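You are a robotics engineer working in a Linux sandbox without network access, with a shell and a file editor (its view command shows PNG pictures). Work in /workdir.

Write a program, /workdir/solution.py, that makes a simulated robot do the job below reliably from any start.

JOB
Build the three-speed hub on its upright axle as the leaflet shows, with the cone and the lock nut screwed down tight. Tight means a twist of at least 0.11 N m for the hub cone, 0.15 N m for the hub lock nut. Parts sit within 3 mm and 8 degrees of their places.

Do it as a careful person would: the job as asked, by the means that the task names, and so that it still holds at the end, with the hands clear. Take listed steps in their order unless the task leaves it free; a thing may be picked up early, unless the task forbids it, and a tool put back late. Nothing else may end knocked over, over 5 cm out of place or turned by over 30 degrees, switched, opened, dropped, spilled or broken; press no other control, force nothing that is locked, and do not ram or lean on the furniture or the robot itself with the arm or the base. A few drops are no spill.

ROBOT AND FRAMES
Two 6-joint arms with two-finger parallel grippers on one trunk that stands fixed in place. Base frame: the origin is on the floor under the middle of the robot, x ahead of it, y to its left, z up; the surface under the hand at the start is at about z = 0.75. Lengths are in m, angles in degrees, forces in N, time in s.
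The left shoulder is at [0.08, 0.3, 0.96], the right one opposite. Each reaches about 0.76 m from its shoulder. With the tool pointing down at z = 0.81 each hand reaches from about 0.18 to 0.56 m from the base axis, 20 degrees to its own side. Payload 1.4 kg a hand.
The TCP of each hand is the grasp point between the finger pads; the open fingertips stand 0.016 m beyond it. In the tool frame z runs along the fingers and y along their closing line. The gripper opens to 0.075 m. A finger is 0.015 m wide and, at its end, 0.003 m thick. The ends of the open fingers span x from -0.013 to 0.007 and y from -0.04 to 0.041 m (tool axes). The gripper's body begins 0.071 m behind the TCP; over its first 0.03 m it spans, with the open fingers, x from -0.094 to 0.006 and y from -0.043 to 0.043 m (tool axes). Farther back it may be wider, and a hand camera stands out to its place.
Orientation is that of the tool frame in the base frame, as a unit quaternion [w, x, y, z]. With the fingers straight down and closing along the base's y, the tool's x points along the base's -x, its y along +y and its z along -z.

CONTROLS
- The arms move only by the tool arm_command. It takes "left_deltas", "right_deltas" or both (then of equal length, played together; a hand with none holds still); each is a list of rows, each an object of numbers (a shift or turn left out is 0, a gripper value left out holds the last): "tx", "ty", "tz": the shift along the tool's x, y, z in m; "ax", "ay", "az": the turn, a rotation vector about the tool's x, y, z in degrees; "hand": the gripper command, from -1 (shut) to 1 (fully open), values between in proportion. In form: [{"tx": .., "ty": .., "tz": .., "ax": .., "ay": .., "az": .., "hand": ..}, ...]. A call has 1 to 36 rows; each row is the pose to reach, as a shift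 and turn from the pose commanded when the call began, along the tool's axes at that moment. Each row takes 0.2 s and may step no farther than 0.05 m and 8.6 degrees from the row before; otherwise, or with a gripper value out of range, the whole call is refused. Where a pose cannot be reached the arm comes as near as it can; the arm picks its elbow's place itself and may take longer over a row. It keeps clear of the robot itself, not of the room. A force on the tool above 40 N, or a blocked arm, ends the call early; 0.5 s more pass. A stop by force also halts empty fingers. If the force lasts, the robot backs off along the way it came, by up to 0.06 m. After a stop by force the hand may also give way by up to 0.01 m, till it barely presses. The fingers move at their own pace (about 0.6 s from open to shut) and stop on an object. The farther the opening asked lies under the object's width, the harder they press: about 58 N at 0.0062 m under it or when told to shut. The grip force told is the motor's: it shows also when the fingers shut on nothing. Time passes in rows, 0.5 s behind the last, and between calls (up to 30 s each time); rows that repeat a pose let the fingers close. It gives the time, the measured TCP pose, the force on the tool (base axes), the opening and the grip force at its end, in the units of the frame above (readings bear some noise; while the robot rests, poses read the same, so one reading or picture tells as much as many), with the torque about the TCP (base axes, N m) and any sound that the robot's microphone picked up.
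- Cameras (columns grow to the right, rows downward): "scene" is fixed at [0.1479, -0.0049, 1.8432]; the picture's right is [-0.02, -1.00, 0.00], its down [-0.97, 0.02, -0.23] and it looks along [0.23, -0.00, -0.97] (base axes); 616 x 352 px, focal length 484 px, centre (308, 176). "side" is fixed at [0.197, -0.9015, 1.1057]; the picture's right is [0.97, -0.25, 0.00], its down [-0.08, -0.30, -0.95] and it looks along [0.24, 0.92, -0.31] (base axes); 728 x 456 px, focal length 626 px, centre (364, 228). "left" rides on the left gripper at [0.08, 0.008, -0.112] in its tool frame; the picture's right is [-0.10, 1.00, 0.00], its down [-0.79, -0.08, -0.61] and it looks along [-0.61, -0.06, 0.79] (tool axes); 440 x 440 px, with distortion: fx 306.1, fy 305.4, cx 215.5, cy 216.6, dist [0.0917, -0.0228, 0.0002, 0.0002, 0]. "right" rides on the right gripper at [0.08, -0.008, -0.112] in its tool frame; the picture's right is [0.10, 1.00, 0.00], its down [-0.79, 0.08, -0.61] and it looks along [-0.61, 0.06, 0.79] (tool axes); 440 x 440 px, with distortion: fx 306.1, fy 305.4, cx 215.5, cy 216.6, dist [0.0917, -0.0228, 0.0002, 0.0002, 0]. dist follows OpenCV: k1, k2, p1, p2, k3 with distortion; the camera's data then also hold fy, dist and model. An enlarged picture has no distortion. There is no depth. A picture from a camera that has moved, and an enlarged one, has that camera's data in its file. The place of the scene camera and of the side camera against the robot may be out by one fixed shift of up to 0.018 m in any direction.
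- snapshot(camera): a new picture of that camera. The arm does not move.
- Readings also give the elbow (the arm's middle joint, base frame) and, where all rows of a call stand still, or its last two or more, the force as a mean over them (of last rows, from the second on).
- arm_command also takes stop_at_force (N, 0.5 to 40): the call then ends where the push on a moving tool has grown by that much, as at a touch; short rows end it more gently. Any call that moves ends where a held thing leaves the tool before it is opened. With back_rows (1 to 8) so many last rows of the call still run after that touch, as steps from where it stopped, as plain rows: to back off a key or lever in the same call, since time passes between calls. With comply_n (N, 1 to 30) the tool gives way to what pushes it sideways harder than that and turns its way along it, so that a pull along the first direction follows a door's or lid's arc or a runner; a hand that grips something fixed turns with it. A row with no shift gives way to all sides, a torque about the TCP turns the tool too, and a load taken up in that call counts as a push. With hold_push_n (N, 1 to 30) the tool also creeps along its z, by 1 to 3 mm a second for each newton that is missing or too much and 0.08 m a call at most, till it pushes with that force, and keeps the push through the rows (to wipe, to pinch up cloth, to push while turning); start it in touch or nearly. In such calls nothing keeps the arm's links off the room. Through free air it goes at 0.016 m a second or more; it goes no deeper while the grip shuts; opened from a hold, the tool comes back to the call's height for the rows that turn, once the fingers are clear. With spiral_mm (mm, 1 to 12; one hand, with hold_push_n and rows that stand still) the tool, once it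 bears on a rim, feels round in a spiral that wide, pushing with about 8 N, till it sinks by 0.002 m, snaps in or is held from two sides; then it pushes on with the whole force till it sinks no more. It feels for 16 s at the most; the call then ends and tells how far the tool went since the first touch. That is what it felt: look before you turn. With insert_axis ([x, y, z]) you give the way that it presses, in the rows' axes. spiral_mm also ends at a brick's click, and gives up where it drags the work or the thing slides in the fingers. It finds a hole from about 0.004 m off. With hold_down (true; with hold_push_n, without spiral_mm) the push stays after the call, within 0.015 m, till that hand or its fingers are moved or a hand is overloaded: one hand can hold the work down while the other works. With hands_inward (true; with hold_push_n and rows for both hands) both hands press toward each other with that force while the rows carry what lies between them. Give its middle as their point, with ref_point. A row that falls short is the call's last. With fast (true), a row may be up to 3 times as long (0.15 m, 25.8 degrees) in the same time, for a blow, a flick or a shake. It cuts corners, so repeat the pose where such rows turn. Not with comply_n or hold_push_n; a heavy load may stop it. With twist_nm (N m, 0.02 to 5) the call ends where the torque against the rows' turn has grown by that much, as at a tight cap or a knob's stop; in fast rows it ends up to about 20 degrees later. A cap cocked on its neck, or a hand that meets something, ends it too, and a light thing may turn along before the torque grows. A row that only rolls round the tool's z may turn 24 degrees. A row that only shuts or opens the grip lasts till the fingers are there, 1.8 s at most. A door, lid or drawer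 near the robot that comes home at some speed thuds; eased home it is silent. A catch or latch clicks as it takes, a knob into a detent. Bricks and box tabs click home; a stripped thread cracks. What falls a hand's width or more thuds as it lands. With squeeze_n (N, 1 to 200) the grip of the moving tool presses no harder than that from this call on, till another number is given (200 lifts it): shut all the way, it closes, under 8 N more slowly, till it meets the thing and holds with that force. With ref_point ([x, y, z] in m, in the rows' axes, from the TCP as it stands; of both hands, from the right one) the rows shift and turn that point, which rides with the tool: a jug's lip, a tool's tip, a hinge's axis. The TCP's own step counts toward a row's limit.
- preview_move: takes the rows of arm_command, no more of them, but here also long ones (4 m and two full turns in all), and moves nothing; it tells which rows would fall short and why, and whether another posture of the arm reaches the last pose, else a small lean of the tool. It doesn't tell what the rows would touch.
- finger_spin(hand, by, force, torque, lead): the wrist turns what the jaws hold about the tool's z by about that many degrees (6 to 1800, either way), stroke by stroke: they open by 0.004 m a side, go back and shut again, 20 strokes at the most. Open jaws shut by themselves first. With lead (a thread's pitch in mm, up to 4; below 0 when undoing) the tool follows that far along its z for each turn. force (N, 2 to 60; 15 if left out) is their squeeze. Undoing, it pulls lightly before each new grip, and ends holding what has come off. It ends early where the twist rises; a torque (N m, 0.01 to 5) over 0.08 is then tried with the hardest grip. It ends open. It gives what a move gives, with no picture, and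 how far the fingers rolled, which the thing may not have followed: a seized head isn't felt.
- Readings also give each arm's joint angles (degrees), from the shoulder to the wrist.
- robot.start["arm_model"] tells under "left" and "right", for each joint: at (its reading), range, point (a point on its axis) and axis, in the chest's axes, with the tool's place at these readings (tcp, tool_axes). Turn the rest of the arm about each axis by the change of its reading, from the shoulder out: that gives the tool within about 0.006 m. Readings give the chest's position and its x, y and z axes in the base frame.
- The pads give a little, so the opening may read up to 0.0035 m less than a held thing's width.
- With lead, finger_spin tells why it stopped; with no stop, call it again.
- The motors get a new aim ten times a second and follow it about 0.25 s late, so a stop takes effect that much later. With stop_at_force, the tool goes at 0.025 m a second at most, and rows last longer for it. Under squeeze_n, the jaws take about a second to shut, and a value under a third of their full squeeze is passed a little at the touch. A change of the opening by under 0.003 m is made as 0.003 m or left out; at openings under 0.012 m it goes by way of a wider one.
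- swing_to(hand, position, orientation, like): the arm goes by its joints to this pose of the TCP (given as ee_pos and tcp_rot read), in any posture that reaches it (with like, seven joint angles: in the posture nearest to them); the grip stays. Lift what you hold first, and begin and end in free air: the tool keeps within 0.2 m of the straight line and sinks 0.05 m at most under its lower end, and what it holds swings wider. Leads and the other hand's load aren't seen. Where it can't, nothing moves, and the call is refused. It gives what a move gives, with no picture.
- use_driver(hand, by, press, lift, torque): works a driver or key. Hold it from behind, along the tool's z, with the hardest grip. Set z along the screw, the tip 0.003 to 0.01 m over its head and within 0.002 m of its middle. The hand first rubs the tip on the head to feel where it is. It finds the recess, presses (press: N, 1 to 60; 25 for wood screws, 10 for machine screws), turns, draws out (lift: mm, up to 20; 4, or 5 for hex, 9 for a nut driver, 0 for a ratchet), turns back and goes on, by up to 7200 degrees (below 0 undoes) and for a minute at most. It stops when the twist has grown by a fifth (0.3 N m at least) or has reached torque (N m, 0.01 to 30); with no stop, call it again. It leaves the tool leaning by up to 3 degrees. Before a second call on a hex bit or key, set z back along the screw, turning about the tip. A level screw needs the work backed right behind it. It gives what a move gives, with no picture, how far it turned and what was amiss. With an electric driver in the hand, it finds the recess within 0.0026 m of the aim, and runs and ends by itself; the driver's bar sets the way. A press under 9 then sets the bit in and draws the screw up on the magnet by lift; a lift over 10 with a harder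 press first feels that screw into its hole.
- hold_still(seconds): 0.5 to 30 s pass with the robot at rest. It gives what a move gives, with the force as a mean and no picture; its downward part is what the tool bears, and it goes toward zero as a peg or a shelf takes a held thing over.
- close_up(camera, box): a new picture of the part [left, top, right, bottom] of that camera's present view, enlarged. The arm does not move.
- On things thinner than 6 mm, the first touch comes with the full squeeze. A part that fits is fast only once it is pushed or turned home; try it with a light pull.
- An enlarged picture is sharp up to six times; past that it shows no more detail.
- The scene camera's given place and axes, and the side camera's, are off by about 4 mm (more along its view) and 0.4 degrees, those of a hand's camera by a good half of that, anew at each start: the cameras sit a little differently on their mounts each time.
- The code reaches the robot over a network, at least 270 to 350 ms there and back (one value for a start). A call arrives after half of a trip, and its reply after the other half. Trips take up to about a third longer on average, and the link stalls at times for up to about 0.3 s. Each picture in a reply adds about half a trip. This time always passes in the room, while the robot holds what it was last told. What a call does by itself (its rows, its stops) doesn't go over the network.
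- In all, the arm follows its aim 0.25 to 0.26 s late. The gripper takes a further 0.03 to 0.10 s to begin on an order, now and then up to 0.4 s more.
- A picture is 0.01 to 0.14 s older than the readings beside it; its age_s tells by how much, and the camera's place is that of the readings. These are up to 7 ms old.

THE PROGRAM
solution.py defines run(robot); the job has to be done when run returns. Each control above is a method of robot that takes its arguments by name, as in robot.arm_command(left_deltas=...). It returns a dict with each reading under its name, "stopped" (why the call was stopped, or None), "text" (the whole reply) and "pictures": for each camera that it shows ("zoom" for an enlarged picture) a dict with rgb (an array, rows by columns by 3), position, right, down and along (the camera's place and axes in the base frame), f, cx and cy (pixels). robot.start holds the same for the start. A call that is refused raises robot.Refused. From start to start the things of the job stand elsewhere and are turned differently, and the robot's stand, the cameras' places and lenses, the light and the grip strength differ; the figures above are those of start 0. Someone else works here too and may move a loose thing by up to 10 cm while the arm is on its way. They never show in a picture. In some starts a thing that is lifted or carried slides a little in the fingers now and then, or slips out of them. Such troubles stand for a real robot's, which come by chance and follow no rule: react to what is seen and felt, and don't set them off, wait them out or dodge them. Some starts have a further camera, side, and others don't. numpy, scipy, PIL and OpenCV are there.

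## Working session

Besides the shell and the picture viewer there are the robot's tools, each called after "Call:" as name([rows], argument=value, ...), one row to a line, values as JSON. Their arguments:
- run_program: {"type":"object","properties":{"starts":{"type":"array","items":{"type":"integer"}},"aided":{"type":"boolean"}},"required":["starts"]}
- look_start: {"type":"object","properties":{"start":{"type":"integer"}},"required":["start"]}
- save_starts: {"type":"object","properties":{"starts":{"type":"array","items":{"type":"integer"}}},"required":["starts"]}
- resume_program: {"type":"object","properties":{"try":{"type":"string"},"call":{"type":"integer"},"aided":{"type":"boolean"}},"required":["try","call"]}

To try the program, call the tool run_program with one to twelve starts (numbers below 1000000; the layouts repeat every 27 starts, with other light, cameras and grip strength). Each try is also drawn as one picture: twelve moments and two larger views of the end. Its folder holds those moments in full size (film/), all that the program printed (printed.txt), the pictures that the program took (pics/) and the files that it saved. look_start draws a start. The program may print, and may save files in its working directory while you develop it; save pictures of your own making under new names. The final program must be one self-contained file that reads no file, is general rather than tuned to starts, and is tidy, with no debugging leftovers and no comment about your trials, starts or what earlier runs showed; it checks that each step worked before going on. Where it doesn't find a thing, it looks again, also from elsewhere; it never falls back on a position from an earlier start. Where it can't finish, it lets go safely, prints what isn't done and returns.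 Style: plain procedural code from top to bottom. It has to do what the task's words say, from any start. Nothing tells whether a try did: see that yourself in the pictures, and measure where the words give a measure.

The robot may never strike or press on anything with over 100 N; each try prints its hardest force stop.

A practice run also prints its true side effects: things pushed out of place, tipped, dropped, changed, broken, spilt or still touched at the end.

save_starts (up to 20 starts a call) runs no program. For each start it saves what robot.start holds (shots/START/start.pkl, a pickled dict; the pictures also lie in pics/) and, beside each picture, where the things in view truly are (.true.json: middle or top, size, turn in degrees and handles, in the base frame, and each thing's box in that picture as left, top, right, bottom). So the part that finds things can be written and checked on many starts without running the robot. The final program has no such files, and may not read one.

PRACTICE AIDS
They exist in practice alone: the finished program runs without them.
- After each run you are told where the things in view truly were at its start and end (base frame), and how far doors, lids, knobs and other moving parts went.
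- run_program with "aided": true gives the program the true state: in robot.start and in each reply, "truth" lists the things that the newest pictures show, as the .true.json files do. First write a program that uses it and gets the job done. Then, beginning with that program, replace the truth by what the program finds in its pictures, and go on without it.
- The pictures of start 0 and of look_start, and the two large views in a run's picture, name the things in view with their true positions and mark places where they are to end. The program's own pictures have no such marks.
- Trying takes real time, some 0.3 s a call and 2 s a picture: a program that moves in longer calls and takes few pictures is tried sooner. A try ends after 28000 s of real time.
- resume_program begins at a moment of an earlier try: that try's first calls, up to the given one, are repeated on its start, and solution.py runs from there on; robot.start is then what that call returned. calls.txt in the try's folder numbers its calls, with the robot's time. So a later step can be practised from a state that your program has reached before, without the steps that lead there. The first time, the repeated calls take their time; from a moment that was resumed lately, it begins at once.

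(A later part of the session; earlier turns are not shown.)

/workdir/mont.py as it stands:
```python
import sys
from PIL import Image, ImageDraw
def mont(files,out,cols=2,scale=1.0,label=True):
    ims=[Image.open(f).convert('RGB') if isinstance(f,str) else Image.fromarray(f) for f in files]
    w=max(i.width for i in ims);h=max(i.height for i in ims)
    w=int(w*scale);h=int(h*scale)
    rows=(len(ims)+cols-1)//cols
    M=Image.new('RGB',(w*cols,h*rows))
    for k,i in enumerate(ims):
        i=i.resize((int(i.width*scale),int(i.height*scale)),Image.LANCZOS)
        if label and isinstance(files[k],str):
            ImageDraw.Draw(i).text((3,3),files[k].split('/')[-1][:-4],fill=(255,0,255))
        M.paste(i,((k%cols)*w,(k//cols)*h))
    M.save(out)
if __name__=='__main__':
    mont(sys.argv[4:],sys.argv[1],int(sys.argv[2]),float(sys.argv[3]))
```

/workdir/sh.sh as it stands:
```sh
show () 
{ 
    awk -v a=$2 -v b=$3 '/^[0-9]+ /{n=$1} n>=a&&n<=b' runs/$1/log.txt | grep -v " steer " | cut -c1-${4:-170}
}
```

```bash
cd /workdir; sed -n 1,330p src/i_handle.py
```

```text
# ---------------------------------------------------------------- taking a part and letting it go

def screens_near(job, point, *without):
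    """The things round a point that may hide it, as (shape, pose); the stand comes last."""
    without += tuple(arm.held for arm in job.arms)
    things = [(part.kind.shape, part.pose) for part in job.parts if all(part is not other for other in without)]
    return [(shape, T) for shape, T in things if np.linalg.norm(T[:2, 3] - point[:2]) < 130] + [(STAND + AXLE, job.stand)]


def look_at_part(job, arm, part, reach):
    """Measures a lying part afresh with the arm's camera."""
    kind = part.kind
    middle = apply(part.pose, (kind.middle, 0, kind.height / 2))
    view = close_up(arm, middle, np.hypot(2 * kind.radius, kind.height) + 2 * reach + 8)
    spread, screens = lying_spread(kind, reach), screens_near(job, middle, part)
    seen, found = locate([view], kind.shape, part.pose, spread, reach, screens, tries=3)
    if reach > 5 and kind.period >= 60:
        turned, better = fit_lying(view, kind, seen, 2, screens)
        if better > max(found + 0.03, 0.5):
            seen, found = turned, better
    note("look", arm, view, kind, seen, found, difference(seen, part.pose))
    if found < (0.3 if np.linalg.norm((seen - part.pose)[:2, 3]) < 5 else 0.42):
        raise Lost(part, "is not where it lay")
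    part.pose = pose(seen[:3, 3], (0, 0, heading(seen[:, 0])))


def tilt_freedom(kind):
    """How freely a fit may tilt a held part. The spring's slanted end turns would fake a tilt."""
    return 0.003 if kind is SPRING else 1


def look_in_hand(job, arm):
    """Measures how the held part sits in the fingers, also where it has tipped between them. Returns how far it has moved."""
    kind, tool = arm.held.kind, tool_now(arm)
    middle = apply(tool @ arm.grip, (kind.middle, 0, kind.height / 2))
    view = close_up(arm, middle, np.hypot(2 * kind.radius, kind.height) + 18)
    spread, screens = (2, 2, 2, *[4 * tilt_freedom(kind)] * 2, 4 if kind.period else 0.01), screens_near(job, middle)
    seen, found = locate([view], kind.shape, view.tool @ arm.grip, spread, 5, screens, tries=4)
    if found < 0.45:
        pivot = inverse(arm.hold) @ pose((kind.grasp, 0, np.mean(kind.band)))
        for tilt in (-8, 8, -16, 16, -24, 24):
            grip = pose(pivot[:3, 3], (0, tilt, 0)) @ pose(-pivot[:3, 3]) @ arm.grip
            tipped, better = locate([view], kind.shape, view.tool @ grip, spread, 8, screens)
            if better > max(found + 0.05, 0.45):
                seen, found = tipped, better
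    change = difference(seen, view.tool @ arm.grip)
    note("hand", arm, view, kind, seen, found, change)
    if found < 0.27 or lean_of(arm.hold @ inverse(view.tool) @ seen) > 11:
        raise Trouble(f"the {kind.name} does not sit right in the fingers")
    arm.grip = inverse(view.tool) @ seen
    return change


def aim_past(arm, goal, change):
    """The aim after a change, but no farther past the goal than friction and load can ask: more would push on something."""
    aim = nudged(arm.aim, change)
    past = (aim - goal)[:3, 3]
    return pose(np.r_[past[:2] * min(0, 13 / max(np.hypot(*past[:2]), 1) - 1), max(0, -11 - past[2])]) @ aim


def steer(arm, goal, within, tries=3):
    """Brings the tool to a pose nearby, aiming past it as far as the joints' friction and the load ask."""
    for _ in range(tries):
        error = difference(goal, tool_now(arm))
        note("+", error[:3].round(1))
        turned = np.abs(error[3:]).max() > 0.6
        if np.hypot(*error[:2]) < within and abs(error[2]) < 1 and not turned:
            break
        if not move(arm, aim_past(arm, goal, error * np.repeat((1, turned), 3)), step=4, settle=0):
            raise Trouble(f"the {arm.side} hand met something")
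    note("steer", np.round(difference(goal, tool_now(arm)), 1))


def home_in(arm, goal, within, aside=4.5):
    """Brings the tool exactly to a pose nearby. It comes from above and from the left, so that friction and play repeat."""
    for _ in range(4):
        error = difference(goal, tool_now(arm))
        shares = (1 if np.abs(error[:3]).max() > 1.5 else 0.6, np.abs(error[3:]).max() > 0.6)
        aim = aim_past(arm, goal, error * np.repeat(shares, 3))
        way = [pose(left * toward(yaw_of(aim) + 90) + up * UP) @ aim
               for left, up in ((aside, 10), (aside, 10), (0.45 * aside, 8), (0, 6), (0, 4), (0, 2))]
        way = [T for T in way if reaches(arm, T, 0.5)] + [aim]
        if not follow(arm, between(arm, arm.aim, way[0], 12)[:-1] + way):
            raise Trouble(f"the {arm.side} hand met something")
        error = difference(goal, tool_now(arm))
        note("+", error[:3].round(1))
        if np.hypot(*error[:2]) < within and abs(error[2]) < max(1.3, within) and np.abs(error[3:]).max() < 0.9:
            break
    note("steer", error.round(1))


def close_on(job, arm, part, hold, width):
    """Brings the fingers exactly round a lying part and shuts them; higher up, if they catch something wider below.

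    Returns the hold that they have got.
    """
    opening = arm.opening
    for _ in range(3):
        for allowed in (1.3, 1.3, 2, 2, 2.5, 3.5):
            steer(arm, part.pose @ hold, 0.9)
            if np.abs(difference(part.pose @ hold, tool_now(arm))[:3]).max() > 2:
                home_in(arm, part.pose @ hold, 1.2, 0)
            look_at_part(job, arm, part, 3)
            off = np.abs(difference(part.pose @ hold, tool_now(arm))[:3]).max()
            if off < allowed:
                break
        if off > 3.5:
            raise Trouble(f"the fingers can't get round the {part.kind.name}")
        set_fingers(arm, 0)
        note("width", arm.width, arm.reply[arm.side + "_grasp_force"])
        excess = arm.width - width
        if (-7 if part.kind.proper else -4.5) < excess < 2.5:
            return hold
        set_fingers(arm, opening)
        if excess < 0:
            break
        hold = raised(hold, 1.2)
        move(arm, raised(arm.aim, 5), settle=0)
    raise Lost(part, "was missed by the fingers")


def roomy_opening(job, part, way, T):
    """The opening with which the fingers come down to pose T: wider than they need, where there is room for that."""
    points = obstacles(job, way.arm, part, parking_pose(other_arm(job, way.arm)))
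    for gap in (8, 6):
        opening = min(width_of(part.kind, way.grip) + 2 * gap, WIDEST)
        if min(clearance(job, raised(T, up), gripper_solids(opening), points, floor=False) for up in (0, 15, 40)) > gap:
            return opening
    return width_of(part.kind, way.grip) + 2 * way.gap


def take(job, part, way):
    """Picks a part up from the table."""
    arm, kind = way.arm, part.kind
    hold, width = hold_of(kind, way.grip, way.pitch, way.lowest), width_of(kind, way.grip)
    job.tried += [(arm.side, way.pitch), failure := failed_pick(arm, part.pose, way.pitch)]
    above = kind.height - kind.band[0] + 12
    make_room(job, arm, raised(part.pose @ hold, above))
    set_fingers(arm, roomy_opening(job, part, way, part.pose @ hold), squeeze_n=15 if way.lowest else 200)
    travel(job, arm, raised(part.pose @ hold, above))
    planned = part.pose
    look_at_part(job, arm, part, 15)
    turn = heading(part.pose[:, 0]) - heading(planned[:, 0])
    if kind.period >= 60 and abs(wrap(turn, kind.period)) > 15:
        raise Trouble(f"the {kind.name} lies otherwise than thought")
    if kind.period:
        part.pose = part.pose @ spin(wrap(turn, kind.period) - turn)
    steer(arm, raised(part.pose @ hold, above - 5), 1.5, 2)
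    if not move(arm, raised(arm.aim, 6 - above), step=7, settle=0):
        raise Trouble(f"the fingers met something on their way to the {kind.name}")
    try:
        arm.hold = close_on(job, arm, part, hold, width)
    except Trouble:
        part.pose = planned
        raise
    arm.held, arm.grip, arm.bias = part, inverse(tool_now(arm)) @ part.pose, np.eye(4)
    arm.grip[1, 3] = inverse(hold)[1, 3]
    job.tried.remove(failure)
    for rise in (24, 14, 14):
        if held_height(arm) < 11 and not move(arm, raised(arm.aim, rise), step=8, settle=1):
            raise Trouble(f"the {kind.name} did not come up")
    look_in_hand(job, arm)


def held_pose(arm):
    return arm.bias @ tool_now(arm) @ arm.grip


def held_height(arm):
    return held_pose(arm)[2, 3] - TABLE


def ease(arm):
    """Takes back what the tool is aimed below its place, so that it does not spring down when it comes free."""
    pressed = tool_now(arm)[2, 3] - arm.aim[2, 3]
    if pressed > 4:
        move(arm, raised(arm.aim, pressed - 2), settle=0)


def let_go(arm):
    """Opens the fingers a little and lifts them off the part."""
    ease(arm)
    part = arm.held
    part.pose, arm.held = held_pose(arm), None
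    set_fingers(arm, arm.width + 1 + 2 * FINGER_GAP)
    move(arm, raised(tool_now(arm), part.kind.height - part.kind.band[0] + 12), step=8, settle=0)


def lower(arm, height, step, guided=0.0, press=12.0):
    """Lowers the held part to a height, kept on its line for the first guided millimetres. Tells whether it got there.

    Where the part catches, the tool is aimed past it by press millimetres at the most.
    """
    line = held_pose(arm)
    slack = press - max(0, tool_now(arm)[2, 3] - arm.aim[2, 3])
    while (left := held_height(arm) - height) > 0.7 and slack > 0:
        off = (line - held_pose(arm))[:3, 3]
        down = np.clip(left, 2, step if left > 15 else min(step, 5))
        if not move(arm, nudged(arm.aim, np.r_[0.7 * off[:2] * (off[2] < guided), -down, 0, 0, 0]), step=6, settle=0):
            return False
        slack = min(press, slack - down + left - (held_height(arm) - height))
        note("+", np.r_[-(line - held_pose(arm))[:2, 3], held_height(arm), arm.reply[arm.side + "_force"][2]].round(1))
    note("lower", height)
    return left <= 0.7


def wiggle(arm, middle, radius, twist=0.0):
    """Draws the aim once round a small circle, twisting to and fro, so that a part that bears on a rim finds its way in."""
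    angles = np.arange(0, 450, 45)
    sizes = np.minimum(np.minimum(np.arange(1, 11), np.arange(10, 0, -1)) / 2, 1)
    follow(arm, [nudged(middle, size * np.r_[radius * toward(angle), 0, 0, twist * np.sin(np.radians(2 * angle))])
                 for angle, size in zip(angles, sizes)] + [middle])


def work_down(arm, height, step, guided=0.0, near=0.0):
    """Lowers the held part to a height, or to within near of it, wiggling it where it catches. Tells whether it got there."""
    line, wiggles = held_pose(arm), 0
    while not lower(arm, height, step, guided) and held_height(arm) > height + near:
        caught = held_height(arm)
        while held_height(arm) > caught - 1.5:
            if wiggles == 4:
                return False
            wiggles += 1
            back = np.clip((line - held_pose(arm))[:3, 3], -4, 4) * (1, 1, 0) * (guided > 0)
            keyed = arm.held.kind in (CLUTCH, CARRIER, PLANET, GEAR_RING, PLATE, PAWL)
            wiggle(arm, pose(back) @ arm.aim, 1.5 + 1.5 * wiggles, 1.5 * wiggles * keyed)
            note("wiggle", wiggles, (held_pose(arm) - line)[:2, 3], held_height(arm), arm.reply[arm.side + "_force"])
        guided = 0
    return True


def put_down(job, arm, at):
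    """Sets the held part down on the table. One that has tipped in the fingers is let go when its rim touches."""
    part = arm.held
    arm.grip, arm.bias = inverse(arm.hold), np.eye(4)
    make_room(job, arm, raised(at, 25) @ arm.hold)
    travel(job, arm, raised(at, 25) @ arm.hold)
    lower(arm, -2, 6, press=7)
    if held_height(arm) > 6 + 0.4 * part.kind.radius:
        raise Trouble(f"the {part.kind.name} does not get down to the table")
    let_go(arm)
    part.pose = upright(part.pose, 0, part.pose)
    look_at_part(job, arm, part, 8)


def roll_over(arm, ahead):
    """Drags the loosely held part over its rim, which bears on the table, till the hand sinks as the part tilts."""
    set_fingers(arm, 0, squeeze_n=6)
    low = tool_now(arm)[2, 3] - 0.15 * arm.held.kind.width
    for _ in range(9):
        height = tool_now(arm)[2, 3]
        if height <= low or not move(arm, pose(5 * ahead + UP * (height - 15 - arm.aim[2, 3])) @ arm.aim, settle=0):
            break
        note("+", tool_now(arm)[:3, 3].round(1))
    note("lower", low)


def lower_to_table(arm):
    """Lowers the held part, however it is tilted, till it bears on the table."""
    lower(arm, held_pose(arm)[2, 3] - apply(held_pose(arm), arm.held.kind.studs)[:, 2].min() - 6, 5, press=8)


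def stand_up(job, part):
    """Turns a tipped part over by pitching the hand, rolls it the rest of the way on the table, and looks how it lies then."""
    way = choose_turnover(job, part)
    arm = way.arm
    note("TURNOVER", part.kind.name, arm.side, way.pitch, way.grip, way.gap, way.end, way.roll, way.at[:2, 3], yaw_of(way.at))
    take(job, part, way)
    make_room(job, arm, way.at)
    travel(job, arm, raised(way.at, part.kind.radius + 15))
    lower_to_table(arm)
    if way.roll:
        roll_over(arm, way.roll * toward(yaw_of(way.at)))
    let_go(arm)
    job.parts = [other for other in job.parts if other is not part]
    search(job, way.at[:3, 3])


def tilt_up(job, part):
    """Turns the tipped shell toward upright by pitching the hand, lets it settle on the table, and looks how it lies then.

    Held by its wall it may sag, so there it is pressed flat, loosely held, and the finger is drawn out of its bore.
    """
    way, kind = choose_tilting(job, part), part.kind
    arm = way.arm
    note("TURNOVER", kind.name, arm.side, way.pitch, way.grip, way.gap, way.end, way.at[:3, 3], yaw_of(way.at))
    take(job, part, way)
    move(arm, raised(arm.aim, 20), step=8, settle=0)
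    make_room(job, arm, way.at)
    travel(job, arm, raised(way.at, 45))
    lower_to_table(arm)
    if way.flatten:
        set_fingers(arm, 0, squeeze_n=10)
        lower(arm, held_height(arm) + FLAT_HEIGHT - tool_now(arm)[2, 3], 5, press=50)
    note("peek", arm)
    ease(arm)
    part.pose, arm.held = held_pose(arm), None
    set_fingers(arm, WIDEST)
    if way.flatten:
        move(arm, pose(-25 * toward(heading((part.pose @ kind.shape[0]["frame"])[:, 2]))) @ arm.aim, step=8, settle=0)
    move(arm, raised(tool_now(arm), 50), step=8, settle=0)
    park(job, arm)
    job.parts = [other for other in job.parts if other is not part]
    search(job, apply(part.pose, kind.height / 2 * UP))


# ---------------------------------------------------------------- lining a part up, with the other hand's camera watching

def find_post(job, arm):
    """The pose from which the arm watches the axle without being in the way."""
    target, points = apply(job.stand, (0, 0, 100)), np.r_[job.fixed_points, apply(job.stand, SHELL.studs)]
    options = [(abs(turn) / 12 + abs(pitch - 32) / 10 + abs(distance - 400) / 35, bearing(arm, target) + turn, pitch, distance)
               for turn in range(-30, 31, 6) for pitch in (26, 32, 38, 44) for distance in (350, 375, 400, 430)]
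    for _, yaw, pitch, distance in sorted(options):
        T = viewpoint(arm, target, yaw, pitch, distance, np.tan(np.radians(52.5 - pitch - 34)))
        if reaches(arm, T, 5) and clearance(job, T, gripper_solids(WIDEST), points) > 15:
            return T
    raise Trouble(f"the {arm.side} arm has no place to watch from")


def make_room(job, arm, goal):
    """Parks the other arm unless it stands at its post and this arm's goal is well away from there."""
    other = other_arm(job, arm)
    if not at_post(other) or arm.outward * (goal[1, 3] - other.aim[1, 3]) < 200:
        park(job, other)


def at_post(arm):
    return arm.post is not None and np.abs(difference(arm.aim, arm.post)).max() < 1
```

```bash
cd /workdir; ls runs | tail -14; ls runs/061_start510 | head -60; . ./sh.sh; show 061_start510 110 200 | cut -c1-220 | head -70
```

```text
059_start463
060_start463
061_start487
061_start488
061_start503
061_start504
061_start505
061_start506
061_start507
061_start508
061_start509
061_start510
061_start511
061_start512
calls.txt
cp_0.pkl
film
film.png
log.txt
n0067_scan.jpg
n0067_scan.pkl
n0068_identify7.jpg
n0069_identify8.jpg
n0069_identify9.jpg
n0070_identify10.jpg
n0070_identify11.jpg
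n0071_identify12.jpg
n0071_identify13.jpg
n0072_identify14.jpg
n0072_identify15.jpg
n0077_scan.jpg
n0077_scan.pkl
n0078_identify18.jpg
n0078_identify19.jpg
n0079_identify20.jpg
n0079_identify21.jpg
n0080_identify22.jpg
n0080_identify23.jpg
n0082_scan.jpg
n0082_scan.pkl
n0083_identify26.jpg
n0083_identify27.jpg
n0084_identify28.jpg
n0084_identify29.jpg
n0085_identify30.jpg
n0085_identify31.jpg
n0086_identify32.jpg
n0086_identify33.jpg
n0087_identify34.jpg
n0087_identify35.jpg
n0091_scan.jpg
n0091_scan.pkl
n0092_identify38.jpg
n0093_identify39.jpg
n0093_identify40.jpg
n0094_identify41.jpg
n0094_identify42.jpg
n0095_identify43.jpg
n0095_identify44.jpg
n0097_scan.jpg
n0097_scan.pkl
n0098_identify47.jpg
n0102_scan.jpg
n0102_scan.pkl
n0103_identify50.jpg
n0104_identify51.jpg
n0104_identify52.jpg
n0105_identify53.jpg
n0105_identify54.jpg
n0106_identify55.jpg
n0108_scan.jpg
n0108_scan.pkl
n0109_identify58.jpg
n0113_scan.jpg
113 167 scan right [512. -420. 1003.] 24 [205. -435. 895. 530.] [array([802., 76., 750.])] 773
115 171 scan right [208. -385. 1000.] 0 [170. -660. 895. 530.] [array([802., 76., 750.])] 652
116 171 identify gear ring 0.61 | lock nut 0.06 |
116 171 FOUND gear ring [483.43 -287.72] 0.0 0.61
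116 171 identify 
116 171 MISSING [] 18 STAND [492.39 48.49]
CHECKPOINT 0 call 116 t 171.4
116 171 RESCUE blue pawl left 0 180 4.0 5.4
121 186 look left blue pawl 0.86 [1.5 -5.06 0.03 -0.12 0.03 -0.63]
127 193 look left blue pawl 0.35 [2.34 -1.17 -0.53 -0.12 -0.61 -9.98]
135 203 look left blue pawl 0.19 [2.99 -0.82 0.19 -0. -0.03 2.02]
Trouble: the blue pawl is not where it lay.
135 203 adrift left False [-18.62 6.06 12.32 -1.3 -1.33 -0.08]
138 208 adrift left False [5.93 4.32 -6.23 0.72 -0.79 0.64]
144 219 scan left [397. 210. 1000.] 24 [170. -660. 895. 530.] [array([802., 76., 750.])] 1591
146 222 scan left [515. 179. 1003.] 24 [170. -660. 895. 530.] [array([802., 76., 750.])] 112
147 222 identify tipped blue pawl 0.83 | tipped blue pawl 0.83 |
148 222 identify tipped blue pawl 0.84 | tipped blue pawl 0.83 |
148 222 FOUND tipped blue pawl [531.85 68.11] -11.6 0.84
148 222 identify 
Trouble: the tipped blue pawl lies where no hand can stand it up.
152 234 scan left [394. 211. 1000.] 24 [170. -660. 895. 530.] [array([802., 76., 750.])] 1600
154 236 scan left [515. 179. 1003.] 25 [170. -660. 895. 530.] [array([802., 76., 750.])] 117
155 236 identify tipped blue pawl 0.86 | tipped blue pawl 0.84 |
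156 236 identify tipped blue pawl 0.86 | tipped blue pawl 0.85 |
156 236 FOUND tipped blue pawl [532.51 67.42] -11.87 0.86
156 236 identify 
Trouble: the tipped blue pawl lies where no hand can stand it up.
160 247 scan left [397. 210. 999.] 24 [170. -660. 895. 530.] [array([802., 76., 750.])] 1597
162 250 scan left [515. 180. 1004.] 24 [170. -660. 895. 530.] [array([802., 76., 750.])] 120
163 250 identify tipped blue pawl 0.85 | tipped blue pawl 0.82 |
163 250 FOUND tipped blue pawl [532.4 68.34] -11.75 0.85
163 250 identify 
Trouble: the tipped blue pawl lies where no hand can stand it up.
167 259 scan left [396. 210. 999.] 24 [170. -660. 895. 530.] [array([802., 76., 750.])] 1597
169 262 scan left [514. 181. 1002.] 24 [170. -660. 895. 530.] [array([802., 76., 750.])] 113
170 262 identify tipped blue pawl 0.85 | tipped blue pawl 0.83 |
170 262 FOUND tipped blue pawl [532.58 68.59] -11.48 0.85
170 262 identify 
Trouble: the tipped blue pawl lies where no hand can stand it up.
174 272 scan left [396. 209. 1001.] 24 [170. -660. 895. 530.] [array([802., 76., 750.])] 1598
176 275 scan left [514. 177. 1001.] 24 [170. -660. 895. 530.] [array([802., 76., 750.])] 116
177 275 identify tipped blue pawl 0.85 | tipped blue pawl 0.85 |
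177 275 FOUND tipped blue pawl [532.01 68.06] -11.83 0.85
177 275 identify 
Trouble: the tipped blue pawl lies where no hand can stand it up.
181 284 scan left [396. 210. 999.] 24 [170. -660. 895. 530.] [array([802., 76., 750.])] 1600
183 287 scan left [515. 179. 1000.] 24 [170. -660. 895. 530.] [array([802., 76., 750.])] 115
184 287 identify tipped blue pawl 0.85 | tipped blue pawl 0.84 |
184 287 FOUND tipped blue pawl [532.31 68.35] -11.75 0.85
184 287 identify 
Trouble: the tipped blue pawl lies where no hand can stand it up.
188 297 scan left [397. 210. 1000.] 24 [170. -660. 895. 530.] [array([802., 76., 750.])] 1600
190 300 scan left [515. 180. 1004.] 24 [170. -660. 895. 530.] [array([802., 76., 750.])] 117
191 300 identify tipped blue pawl 0.84 | tipped blue pawl 0.83 |
192 300 identify tipped blue pawl 0.83 | tipped blue pawl 0.82 |
192 300 FOUND tipped blue pawl [532.02 68.46] -11.66 0.83
192 300 identify 
Trouble: the tipped blue pawl lies where no hand can stand it up.
196 311 scan left [396. 210. 1001.] 24 [170. -660. 895. 530.] [array([802., 76., 750.])] 1598
198 314 scan left [514. 178. 1002.] 24 [170. -660. 895. 530.] [array([802., 76., 750.])] 115
199 314 identify tipped blue pawl 0.84 | tipped blue pawl 0.83 |
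199 314 FOUND tipped blue pawl [531.91 67.4] -11.84 0.84
199 314 identify 
Trouble: the tipped blue pawl lies where no hand can stand it up.
```

```bash
cd /workdir; sed -n 330,620p src/i_handle.py
```

```text
def watch(job, arm):
    """Takes the arm to its post and ties its camera to the stand."""
    if at_post(arm) and arm.opening == WIDEST:
        return
    travel(job, arm, arm.post, settle=1)
    set_fingers(arm, WIDEST)
    view, worker = close_up(arm, apply(job.stand, (0, 0, 60)), 220), other_arm(job, arm)
    screens = screens_near(job, job.stand[:3, 3])[:-1] + [(gripper_solids(worker.width, 0.8), tool_now(worker))]
    seen, found = locate([view], STAND + AXLE, job.stand, (2, 2, 2, 0.2, 0.2, 0.2), 4, screens, (1.5, 0.7, 0.4), tries=3)
    note("anchor", arm, view, SimpleNamespace(shape=STAND + AXLE, name="stand"), seen, found, difference(seen, job.stand))
    arm.bias = job.stand @ inverse(seen) if found > 0.4 else np.eye(4)


def upright(over, height, like):
    """An upright pose over one pose, at a height above the table, and turned like another."""
    return pose((*over[:2, 3], TABLE + height), (0, 0, heading(like[:, 0])))


def set_pose(job, part, T):
    """Gives a part of the hub a new pose; what sits on its pins goes along."""
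    for other in job.parts:
        if other.fitted and other.base is part:
            set_pose(job, other, T @ inverse(part.pose) @ other.pose)
    part.pose = T


def measure(job, arm, base=None):
    """Sees the held part and what it goes onto (the axle, or the part base) with both cameras. Tells how clear it was."""
    watcher, kind = other_arm(job, arm), arm.held.kind
    focus = apply(tool_now(arm) @ arm.grip, (kind.middle, 0, kind.height / 2 - 6))
    field = max(2 * kind.radius + 18, kind.height + 32, 0 if base is None else 56)
    own, other = close_up(arm, focus, field), close_up(watcher, focus, field + 20)
    screens = screens_near(job, focus, base)[:-1]
    centred = job.stand if base is None else upright(job.stand, SEATS[base.kind.name], base.pose)

    def unpack(x):
        tool = pose(x[6:9]) @ own.tool
        return tool, nudged(tool @ arm.grip, x[:6]), centred if base is None else nudged(centred, x[12:])

    def layout(x):
        tool, held, target = unpack(x)
        entries = []
        for view, eye in ((own, tool @ arm.mount), (other, pose(x[9:12]) @ watcher.bias @ other.eye)):
            back = inverse(eye)
            shapes = [(kind.shape, back @ held), (AXLE, back @ job.stand)]
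            shapes += [] if base is None else [(base.kind.shape, back @ target)]
            covers = [(shape, back @ T) for shape, T in screens] + [view.hand]
            covers += [] if view is own else [(own.hand[0], back @ tool)]
            entries += [(view, shape, T, covers + shapes[:k] + shapes[k + 1:]) for k, (shape, T) in enumerate(shapes)]
        return entries

    spread = np.r_[0.6, 0.6, 0.6, [1.5 * tilt_freedom(kind)] * 2, 1.5 if kind.period else 0.01, 1.5, 1.5, 1.5, 0.4, 0.4, 0.4,
                   [] if base is None else (0.3, 0.3, 0.3, 0.2, 0.2, 2)]
    fit = fit_edges(layout, spread, np.r_[np.zeros(6), arm.bias[:3, 3], np.zeros(len(spread) - 9)])
    note("first", fit[0][6:9], np.array(fit[2]))
    x, _, found = refit_shifted(layout, spread, fit, 6, 6)
    tool, held, target = unpack(x)
    note("measure", layout(x), x, np.array(found))
    arm.bias, arm.grip = pose(x[6:9]), inverse(tool) @ held
    if base is not None:
        set_pose(job, base, target)
    return found[0]


def line_up(job, arm, height, tolerance):
    """Brings the held part upright over its seat, its underside at a height. Each try is allowed a little more."""
    part, kind = arm.held, arm.held.kind
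    base = fitted(job, GUIDES[kind.name])[0] if kind.name in GUIDES else part.base
    base = base if height < AXLE_TIP else None
    for slack in (1, 1, 1.3, 1.6, 2, 2.5, 3):
        if measure(job, arm, base) < 0.3:
            look_in_hand(job, arm)
        held, seat = held_pose(arm), job.stand if base is None else base.pose @ pose(base.kind.height * UP)
        seat = seat if part.base is None else part.base.pose @ part.seat
        error = difference(upright(seat, height, seat if kind in (PLATE, PAWL) else held), held)
        note("line up", error)
        centred = np.hypot(*error[:2]) < tolerance * slack
        if centred and abs(error[2]) < max(2, tolerance) and np.abs(error[3:]).max() < 1.2 * slack:
            return
        home_in(arm, inverse(arm.bias) @ nudged(held, error) @ inverse(arm.grip), 0.8 * tolerance * slack)
    raise Trouble(f"the {kind.name} can't be lined up")


def deepest(job, arm):
    """How low the held part can be brought before the hand meets the axle or the hub. A pawl has to get between its stops."""
    kind, height = arm.held.kind, held_height(arm)
    points, solids = obstacles(job, arm), gripper_solids(kind.width + FINGER_GAP)
    tool = raised(arm.bias @ tool_now(arm), -height)
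    least = min(0.3 if kind is PAWL else 2.0, clearance(job, raised(tool, height), solids, points) - 0.5)
    while height > SEATS[kind.name] and clearance(job, raised(tool, height - 1), solids, points) > least:
        height -= 1
    return max(height, SEATS[kind.name] + 4 * (kind is SMALL_CAGE))


def pass_gate(job, arm, gate, tolerance):
    """Gets the held part past a rim at the height gate.

    The ball ring tips in the fingers when pressed on a rim, so it is tried lightly and lined up anew before it is wiggled.
    """
    kind = arm.held.kind
    for attempt in range(5):
        line_up(job, arm, gate + 3.2, tolerance)
        line = held_pose(arm)
        height = max(gate - 5, deepest(job, arm))
        lightly = kind is BALL_RING and attempt < 3
        if lower(arm, height, 2.5, 4, 6 + attempt) if lightly else work_down(arm, height, 3, 4):
            beside = np.hypot(*(held_pose(arm) - line)[:2, 3]) > tolerance + 6
            if not beside and (kind is not BALL_RING or np.abs(look_in_hand(job, arm)[3:5]).max() < 4):
                return
        move(arm, raised(arm.aim, max(0, tool_now(arm)[2, 3] - arm.aim[2, 3]) + gate + 10 - held_height(arm)), step=6, settle=0)
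        look_in_hand(job, arm)
    raise Trouble(f"the {kind.name} does not go on")


def bring_home(job, arm, gates):
    """Takes the held part through its gates down to its seat, or as near to it as the hand can go."""
    kind = arm.held.kind
    for gate, tolerance in gates:
        if held_height(arm) > gate + 20:
            work_down(arm, gate + 7, 35, near=3)
        pass_gate(job, arm, gate, tolerance)
    if kind in (CONE, NUT):
        lower(arm, SEATS[kind.name], 7)
    else:
        work_down(arm, deepest(job, arm), 10, near=2)


def turn_by_planets(view, T):
    """How far the carrier has turned from pose T (camera frame), told by where the brass tops of its planets show."""
    tops = np.concatenate([apply(pin, np.c_[circle(4.2, corners=16), np.full(16, PLANET.height)]) for pin in PLANET_PINS])
    yellow = cv2.GaussianBlur(view.rgb[..., 1] * np.float32(np.exp(-view.arm.grey[1])) - view.rgb[..., 2], (0, 0), 4)
    return max(range(-60, 60), key=lambda turn: sample(yellow, to_pixels(view, apply(T @ spin(turn), tops))[None]).mean())


def look_at_hub(job, arm, part, rise=2.0, twist=5.0):
    """Measures a part on the hub against the axle, searching within rise and twist. Returns the share of its edges found."""
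    kind, other = part.kind, other_arm(job, arm)
    focus = apply(part.pose, (kind.middle, 0, kind.height / 2 + 8))
    view = close_up(arm, focus, max(2 * kind.radius, kind.height + 2 * rise) + 40)
    riders = [rider for rider in job.parts if rider.fitted and rider.base is part]
    screens = screens_near(job, focus, part, *riders)[:-1] + [(gripper_solids(other.width, 0.8), tool_now(other))]
    spread = np.r_[0.4, 0.4, 2, 1, 1, 4 if kind.period else 0.01, np.full(3, 0.4 if at_post(arm) else 1.5)]
    bias = arm.bias if at_post(arm) else np.eye(4)
    seat = job.stand if part.base is None else part.base.pose @ part.seat
    lowest = TABLE + SEATS[kind.name]
    guess = upright(seat, max(part.pose[2, 3], lowest) - TABLE, part.pose)
    if kind is CARRIER and fitted(job, GEAR_RING):
        guess, twist = guess @ spin(turn_by_planets(view, inverse(bias @ view.eye) @ guess)), 5
        note("planets", heading(guess[:, 0]) % 120)

    def layout(x, start):
        back = inverse(pose(x[6:]) @ bias @ view.eye)
        shapes = [(kind.shape, back @ nudged(start, x[:6])), (AXLE, back @ job.stand)]
        covers = [(shape, back @ T) for shape, T in screens] + [view.hand]
        covers += [(rider.kind.shape, shapes[0][1] @ inverse(part.pose) @ rider.pose) for rider in riders]
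        return [(view, shape, T, covers + [shapes[1 - k]]) for k, (shape, T) in enumerate(shapes)]

    twist = min(twist, kind.period / 2)
    starts = [raised(guess, z) @ spin(turn) for z in np.arange(-(rise // 1.5), rise // 1.5 + 1) * 1.5
              for turn in np.arange(-(twist // 5), twist // 5 + 1) * 5 if guess[2, 3] + z > lowest - 1.6]
    starts = sorted(starts, key=lambda start: -edge_score(*layout(np.zeros(9), start)[0]))[:2]
    fits = [(start, *fit_edges(lambda x: layout(x, start), spread)) for start in starts]
    start, x, _, found = max(fits, key=lambda fit: fit[3][0])
    note("hub", layout(x, start), kind.name, np.r_[difference(nudged(start, x[:6]), job.stand)[:3], lean_of(nudged(start, x[:6])), heading(nudged(start, x[:6])[:, 0])], x[6:], np.array(found))
    if found[0] > 0.35:
        arm.bias = bias if at_post(arm) else pose(x[6:])
        set_pose(job, part, nudged(start, x[:6]))
    return found[0]


# ---------------------------------------------------------------- turning things about the axle

def grip_pose(arm, part, yaw, pitch):
    """The tool's pose for a part on the axle: a little high, to stay off what is under it."""
    return inverse(arm.bias) @ pose(middle_of(part) + (-part.kind.middle, 0, 1)) @ hold_of(part.kind, yaw, pitch)


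def grip_on_axle(arm, part, yaw, pitch, squeeze):
    """Shuts the fingers on a part that sits on the axle; higher up, if they catch something wider below it."""
    kind, opening, goal = part.kind, arm.opening, grip_pose(arm, part, yaw, pitch)
    width = width_of(kind, yaw - heading(part.pose[:, 0]))
    for _ in range(4):
        steer(arm, goal, 1.5)
        if abs(goal[2, 3] - tool_now(arm)[2, 3]) > 1.8:
            home_in(arm, goal, 1.5, 0)
        set_fingers(arm, 0, squeeze_n=squeeze)
        note("grip", arm.width, arm.reply[arm.side + "_grasp_force"], arm.reply[arm.side + "_ft_torque"])
        if -4.5 < arm.width - width < (1.2 if kind is NUT else 3):
            return
        goal = raised(goal, 1.5 if arm.width > width else -1)
        set_fingers(arm, opening)
    raise Trouble(f"the fingers missed the {kind.name}")


def swing(arm, part, pitch, first, last, lead=0.0, **options):
    """Swings the hand about the axle from one heading to another, sinking by lead for each turn clockwise."""
    offset = arm.aim[:3, 3] - grip_pose(arm, part, first, pitch)[:3, 3]
    yaws = np.linspace(first, last, int(np.ceil(abs(last - first) / 7.5)) + 1)
    poses = [pose(offset * (0, 0, 1) + UP * lead * (yaw - first) / 360) @ grip_pose(arm, part, yaw, pitch) for yaw in yaws]
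    return follow(arm, between(arm, arm.aim, poses[1], 20, 8)[:-1] + poses[1:], **options) if len(poses) > 1 else True


def straddle(job, way, part, yaw):
    """Brings the open fingers down on both sides of a part that sits on the axle."""
    arm, kind = way.arm, part.kind
    park(job, other_arm(job, arm))
    set_fingers(arm, width_of(kind, yaw - heading(part.pose[:, 0])) + 2 * (FINGER_GAP if kind in (PLANET, PAWL) else SWING_GAP))
    arm.bias = np.eye(4)
    above = min(kind.height - kind.band[0] + 8, 14)
    travel(job, arm, raised(grip_pose(arm, part, yaw, way.pitch), above))
    look_at_hub(job, arm, part)
    steer(arm, raised(grip_pose(arm, part, yaw, way.pitch), above - 4), 1.5, 2)
    move(arm, raised(arm.aim, 5 - above), step=5, settle=0)


def bear_down(arm, depth):
    """Aims the tool below its place, so that a part that has not yet taken its thread is not lifted off while it is turned."""
    move(arm, raised(arm.aim, min(0, tool_now(arm)[2, 3] - depth - arm.aim[2, 3])), settle=0)


def stroke(job, way, part, first, last, squeeze, lead=0.0, **options):
    """Grips a part on the axle, turns it, and lets it go. Returns the turn, and whether a growing twist ended it."""
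    arm, kind = way.arm, part.kind
    grip_on_axle(arm, part, first, way.pitch, squeeze)
    if lead and above_seat(part) > 5:
        bear_down(arm, 5)
    start = yaw_of(tool_now(arm))
    swing(arm, part, way.pitch, first, last, lead, **options)
    turned, stopped = wrap(yaw_of(tool_now(arm)) - start), "torque grew" in (arm.reply["stopped"] or "")
    note("stroke", turned, arm.reply[arm.side + "_ft_torque"], arm.reply[arm.side + "_force"], arm.width, difference(tool_now(arm), arm.aim), arm.reply["stopped"])
    set_fingers(arm, kind.width + 2 * SWING_GAP)
    set_pose(job, part, raised(part.pose, lead * turned / 360) @ spin(turned))
    return turned, stopped


def doorway(way, yaw):
    """The heading nearest to yaw along which the hand has reach to spare for coming to the hub and leaving it."""
    middle = (way.low + way.high) / 2
    return float(np.clip(yaw, middle - 25, middle + 25))


def leave_hub(job, way, part, yaw):
    swing(way.arm, part, way.pitch, yaw, doorway(way, yaw))
    move(way.arm, raised(way.arm.aim, 16), step=8, settle=0)
    park(job, way.arm)


def turn_on_axle(job, part, angle):
    """Turns the carrier or the pawl plate by its rim."""
    way, goal = choose_swing(job, part), heading(part.pose[:, 0]) + angle
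    middle = (way.low + way.high) / 2
    at = doorway(way, middle - angle / 2)
    straddle(job, way, part, at)
    for _ in range(8):
        left = wrap(goal - heading(part.pose[:, 0]))
        if abs(left) < 5:
            break
        half = np.clip(left, way.low - way.high, way.high - way.low) / 2
        swing(way.arm, part, way.pitch, at, middle - half)
        stroke(job, way, part, middle - half, middle + half, 15)
        at = middle + half
        look_at_hub(job, way.arm, part, 0, 10)
    leave_hub(job, way, part, at)


def screw_down(job, part):
    """Screws the cone or the nut down, stroke by stroke, until it withstands the twist in two strokes running."""
    way, kind = choose_swing(job, part), part.kind
    note("swing", way.arm.side, way.pitch, way.low, way.high)
    at, tight = doorway(way, way.high), 0
    straddle(job, way, part, at)
    for _ in range(int(10 * 360 / min(way.high - way.low - 30, 120)) + 4):
        first = way.high - ((way.high - heading(part.pose[:, 0])) % 60 if kind is NUT else 0)
        swing(way.arm, part, way.pitch, at, first)
        turned, stopped = stroke(job, way, part, first, way.low, 32, LEAD, twist_nm=TWISTS[kind.name])
        at = first + turned
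        look_at_hub(job, way.arm, part, 1.5, 30)
        tight = tight + 1 if stopped and (not tight or turned > -50) else int(stopped)
        if tight == 2:
            break
    leave_hub(job, way, part, at)
    if tight < 2:
        raise Trouble(f"the {kind.name} does not come tight")
```

```bash
cd /workdir; cd runs/061_start510; ls | grep look; sed -n 115,140p calls.txt | cut -c1-260; grep -n "steer\|width" log.txt | head -20; cd ../..; python3 mont.py m.png 3 1 runs/061_start510/n0121_look.jpg runs/061_start510/n0127_look.jpg runs/061_start510/n0135_look.jpg
```

```text
n0121_look.jpg
n0127_look.jpg
n0135_look.jpg
115 171.7 s snapshot
116 172.4 s close_up
117 178.4 s arm_command
118 179.4 s swing_to
119 180.9 s arm_command
120 186.5 s arm_command
121 186.9 s close_up
122 188.8 s arm_command
123 189.8 s arm_command
124 191.1 s arm_command
125 192.2 s arm_command
126 193.3 s arm_command
127 193.6 s close_up
128 195.6 s arm_command
129 197.0 s arm_command
130 198.2 s arm_command
131 199.3 s arm_command
132 200.4 s arm_command
133 201.6 s arm_command
134 202.7 s arm_command
135 203.1 s close_up
136 204.5 s swing_to
137 206.6 s arm_command
138 208.3 s arm_command
139 209.4 s swing_to
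140 214.1 s arm_command
74:123 190 steer [1.6 -6.9 -5.9] [-2.8 0.9 -1.1] [4. -1.3 6.2 -0.3 -0.5 -0.5]
75:126 193 steer [0.5 0.1 -3.6] [-0.9 0.2 -1.5] [-0.1 0.7 -1.] [-0.1 0.7 -1. 0.1 0.3 -0.3]
77:130 198 steer [1.2 -0. -1.5] [4.9 0.2 -2.4] [6.4 -2.2 -2.2] [6.8 -2.2 -1.8 0.4 0.6 0.2]
78:134 203 steer [2.9 -0.8 -4.5] [8.1 -3.1 -1.1] [6.9 -2.5 -1.1] [6.3 -2. -1.3] [6.3 -2. -1.3 -0.2 -0.5 0.2]
```

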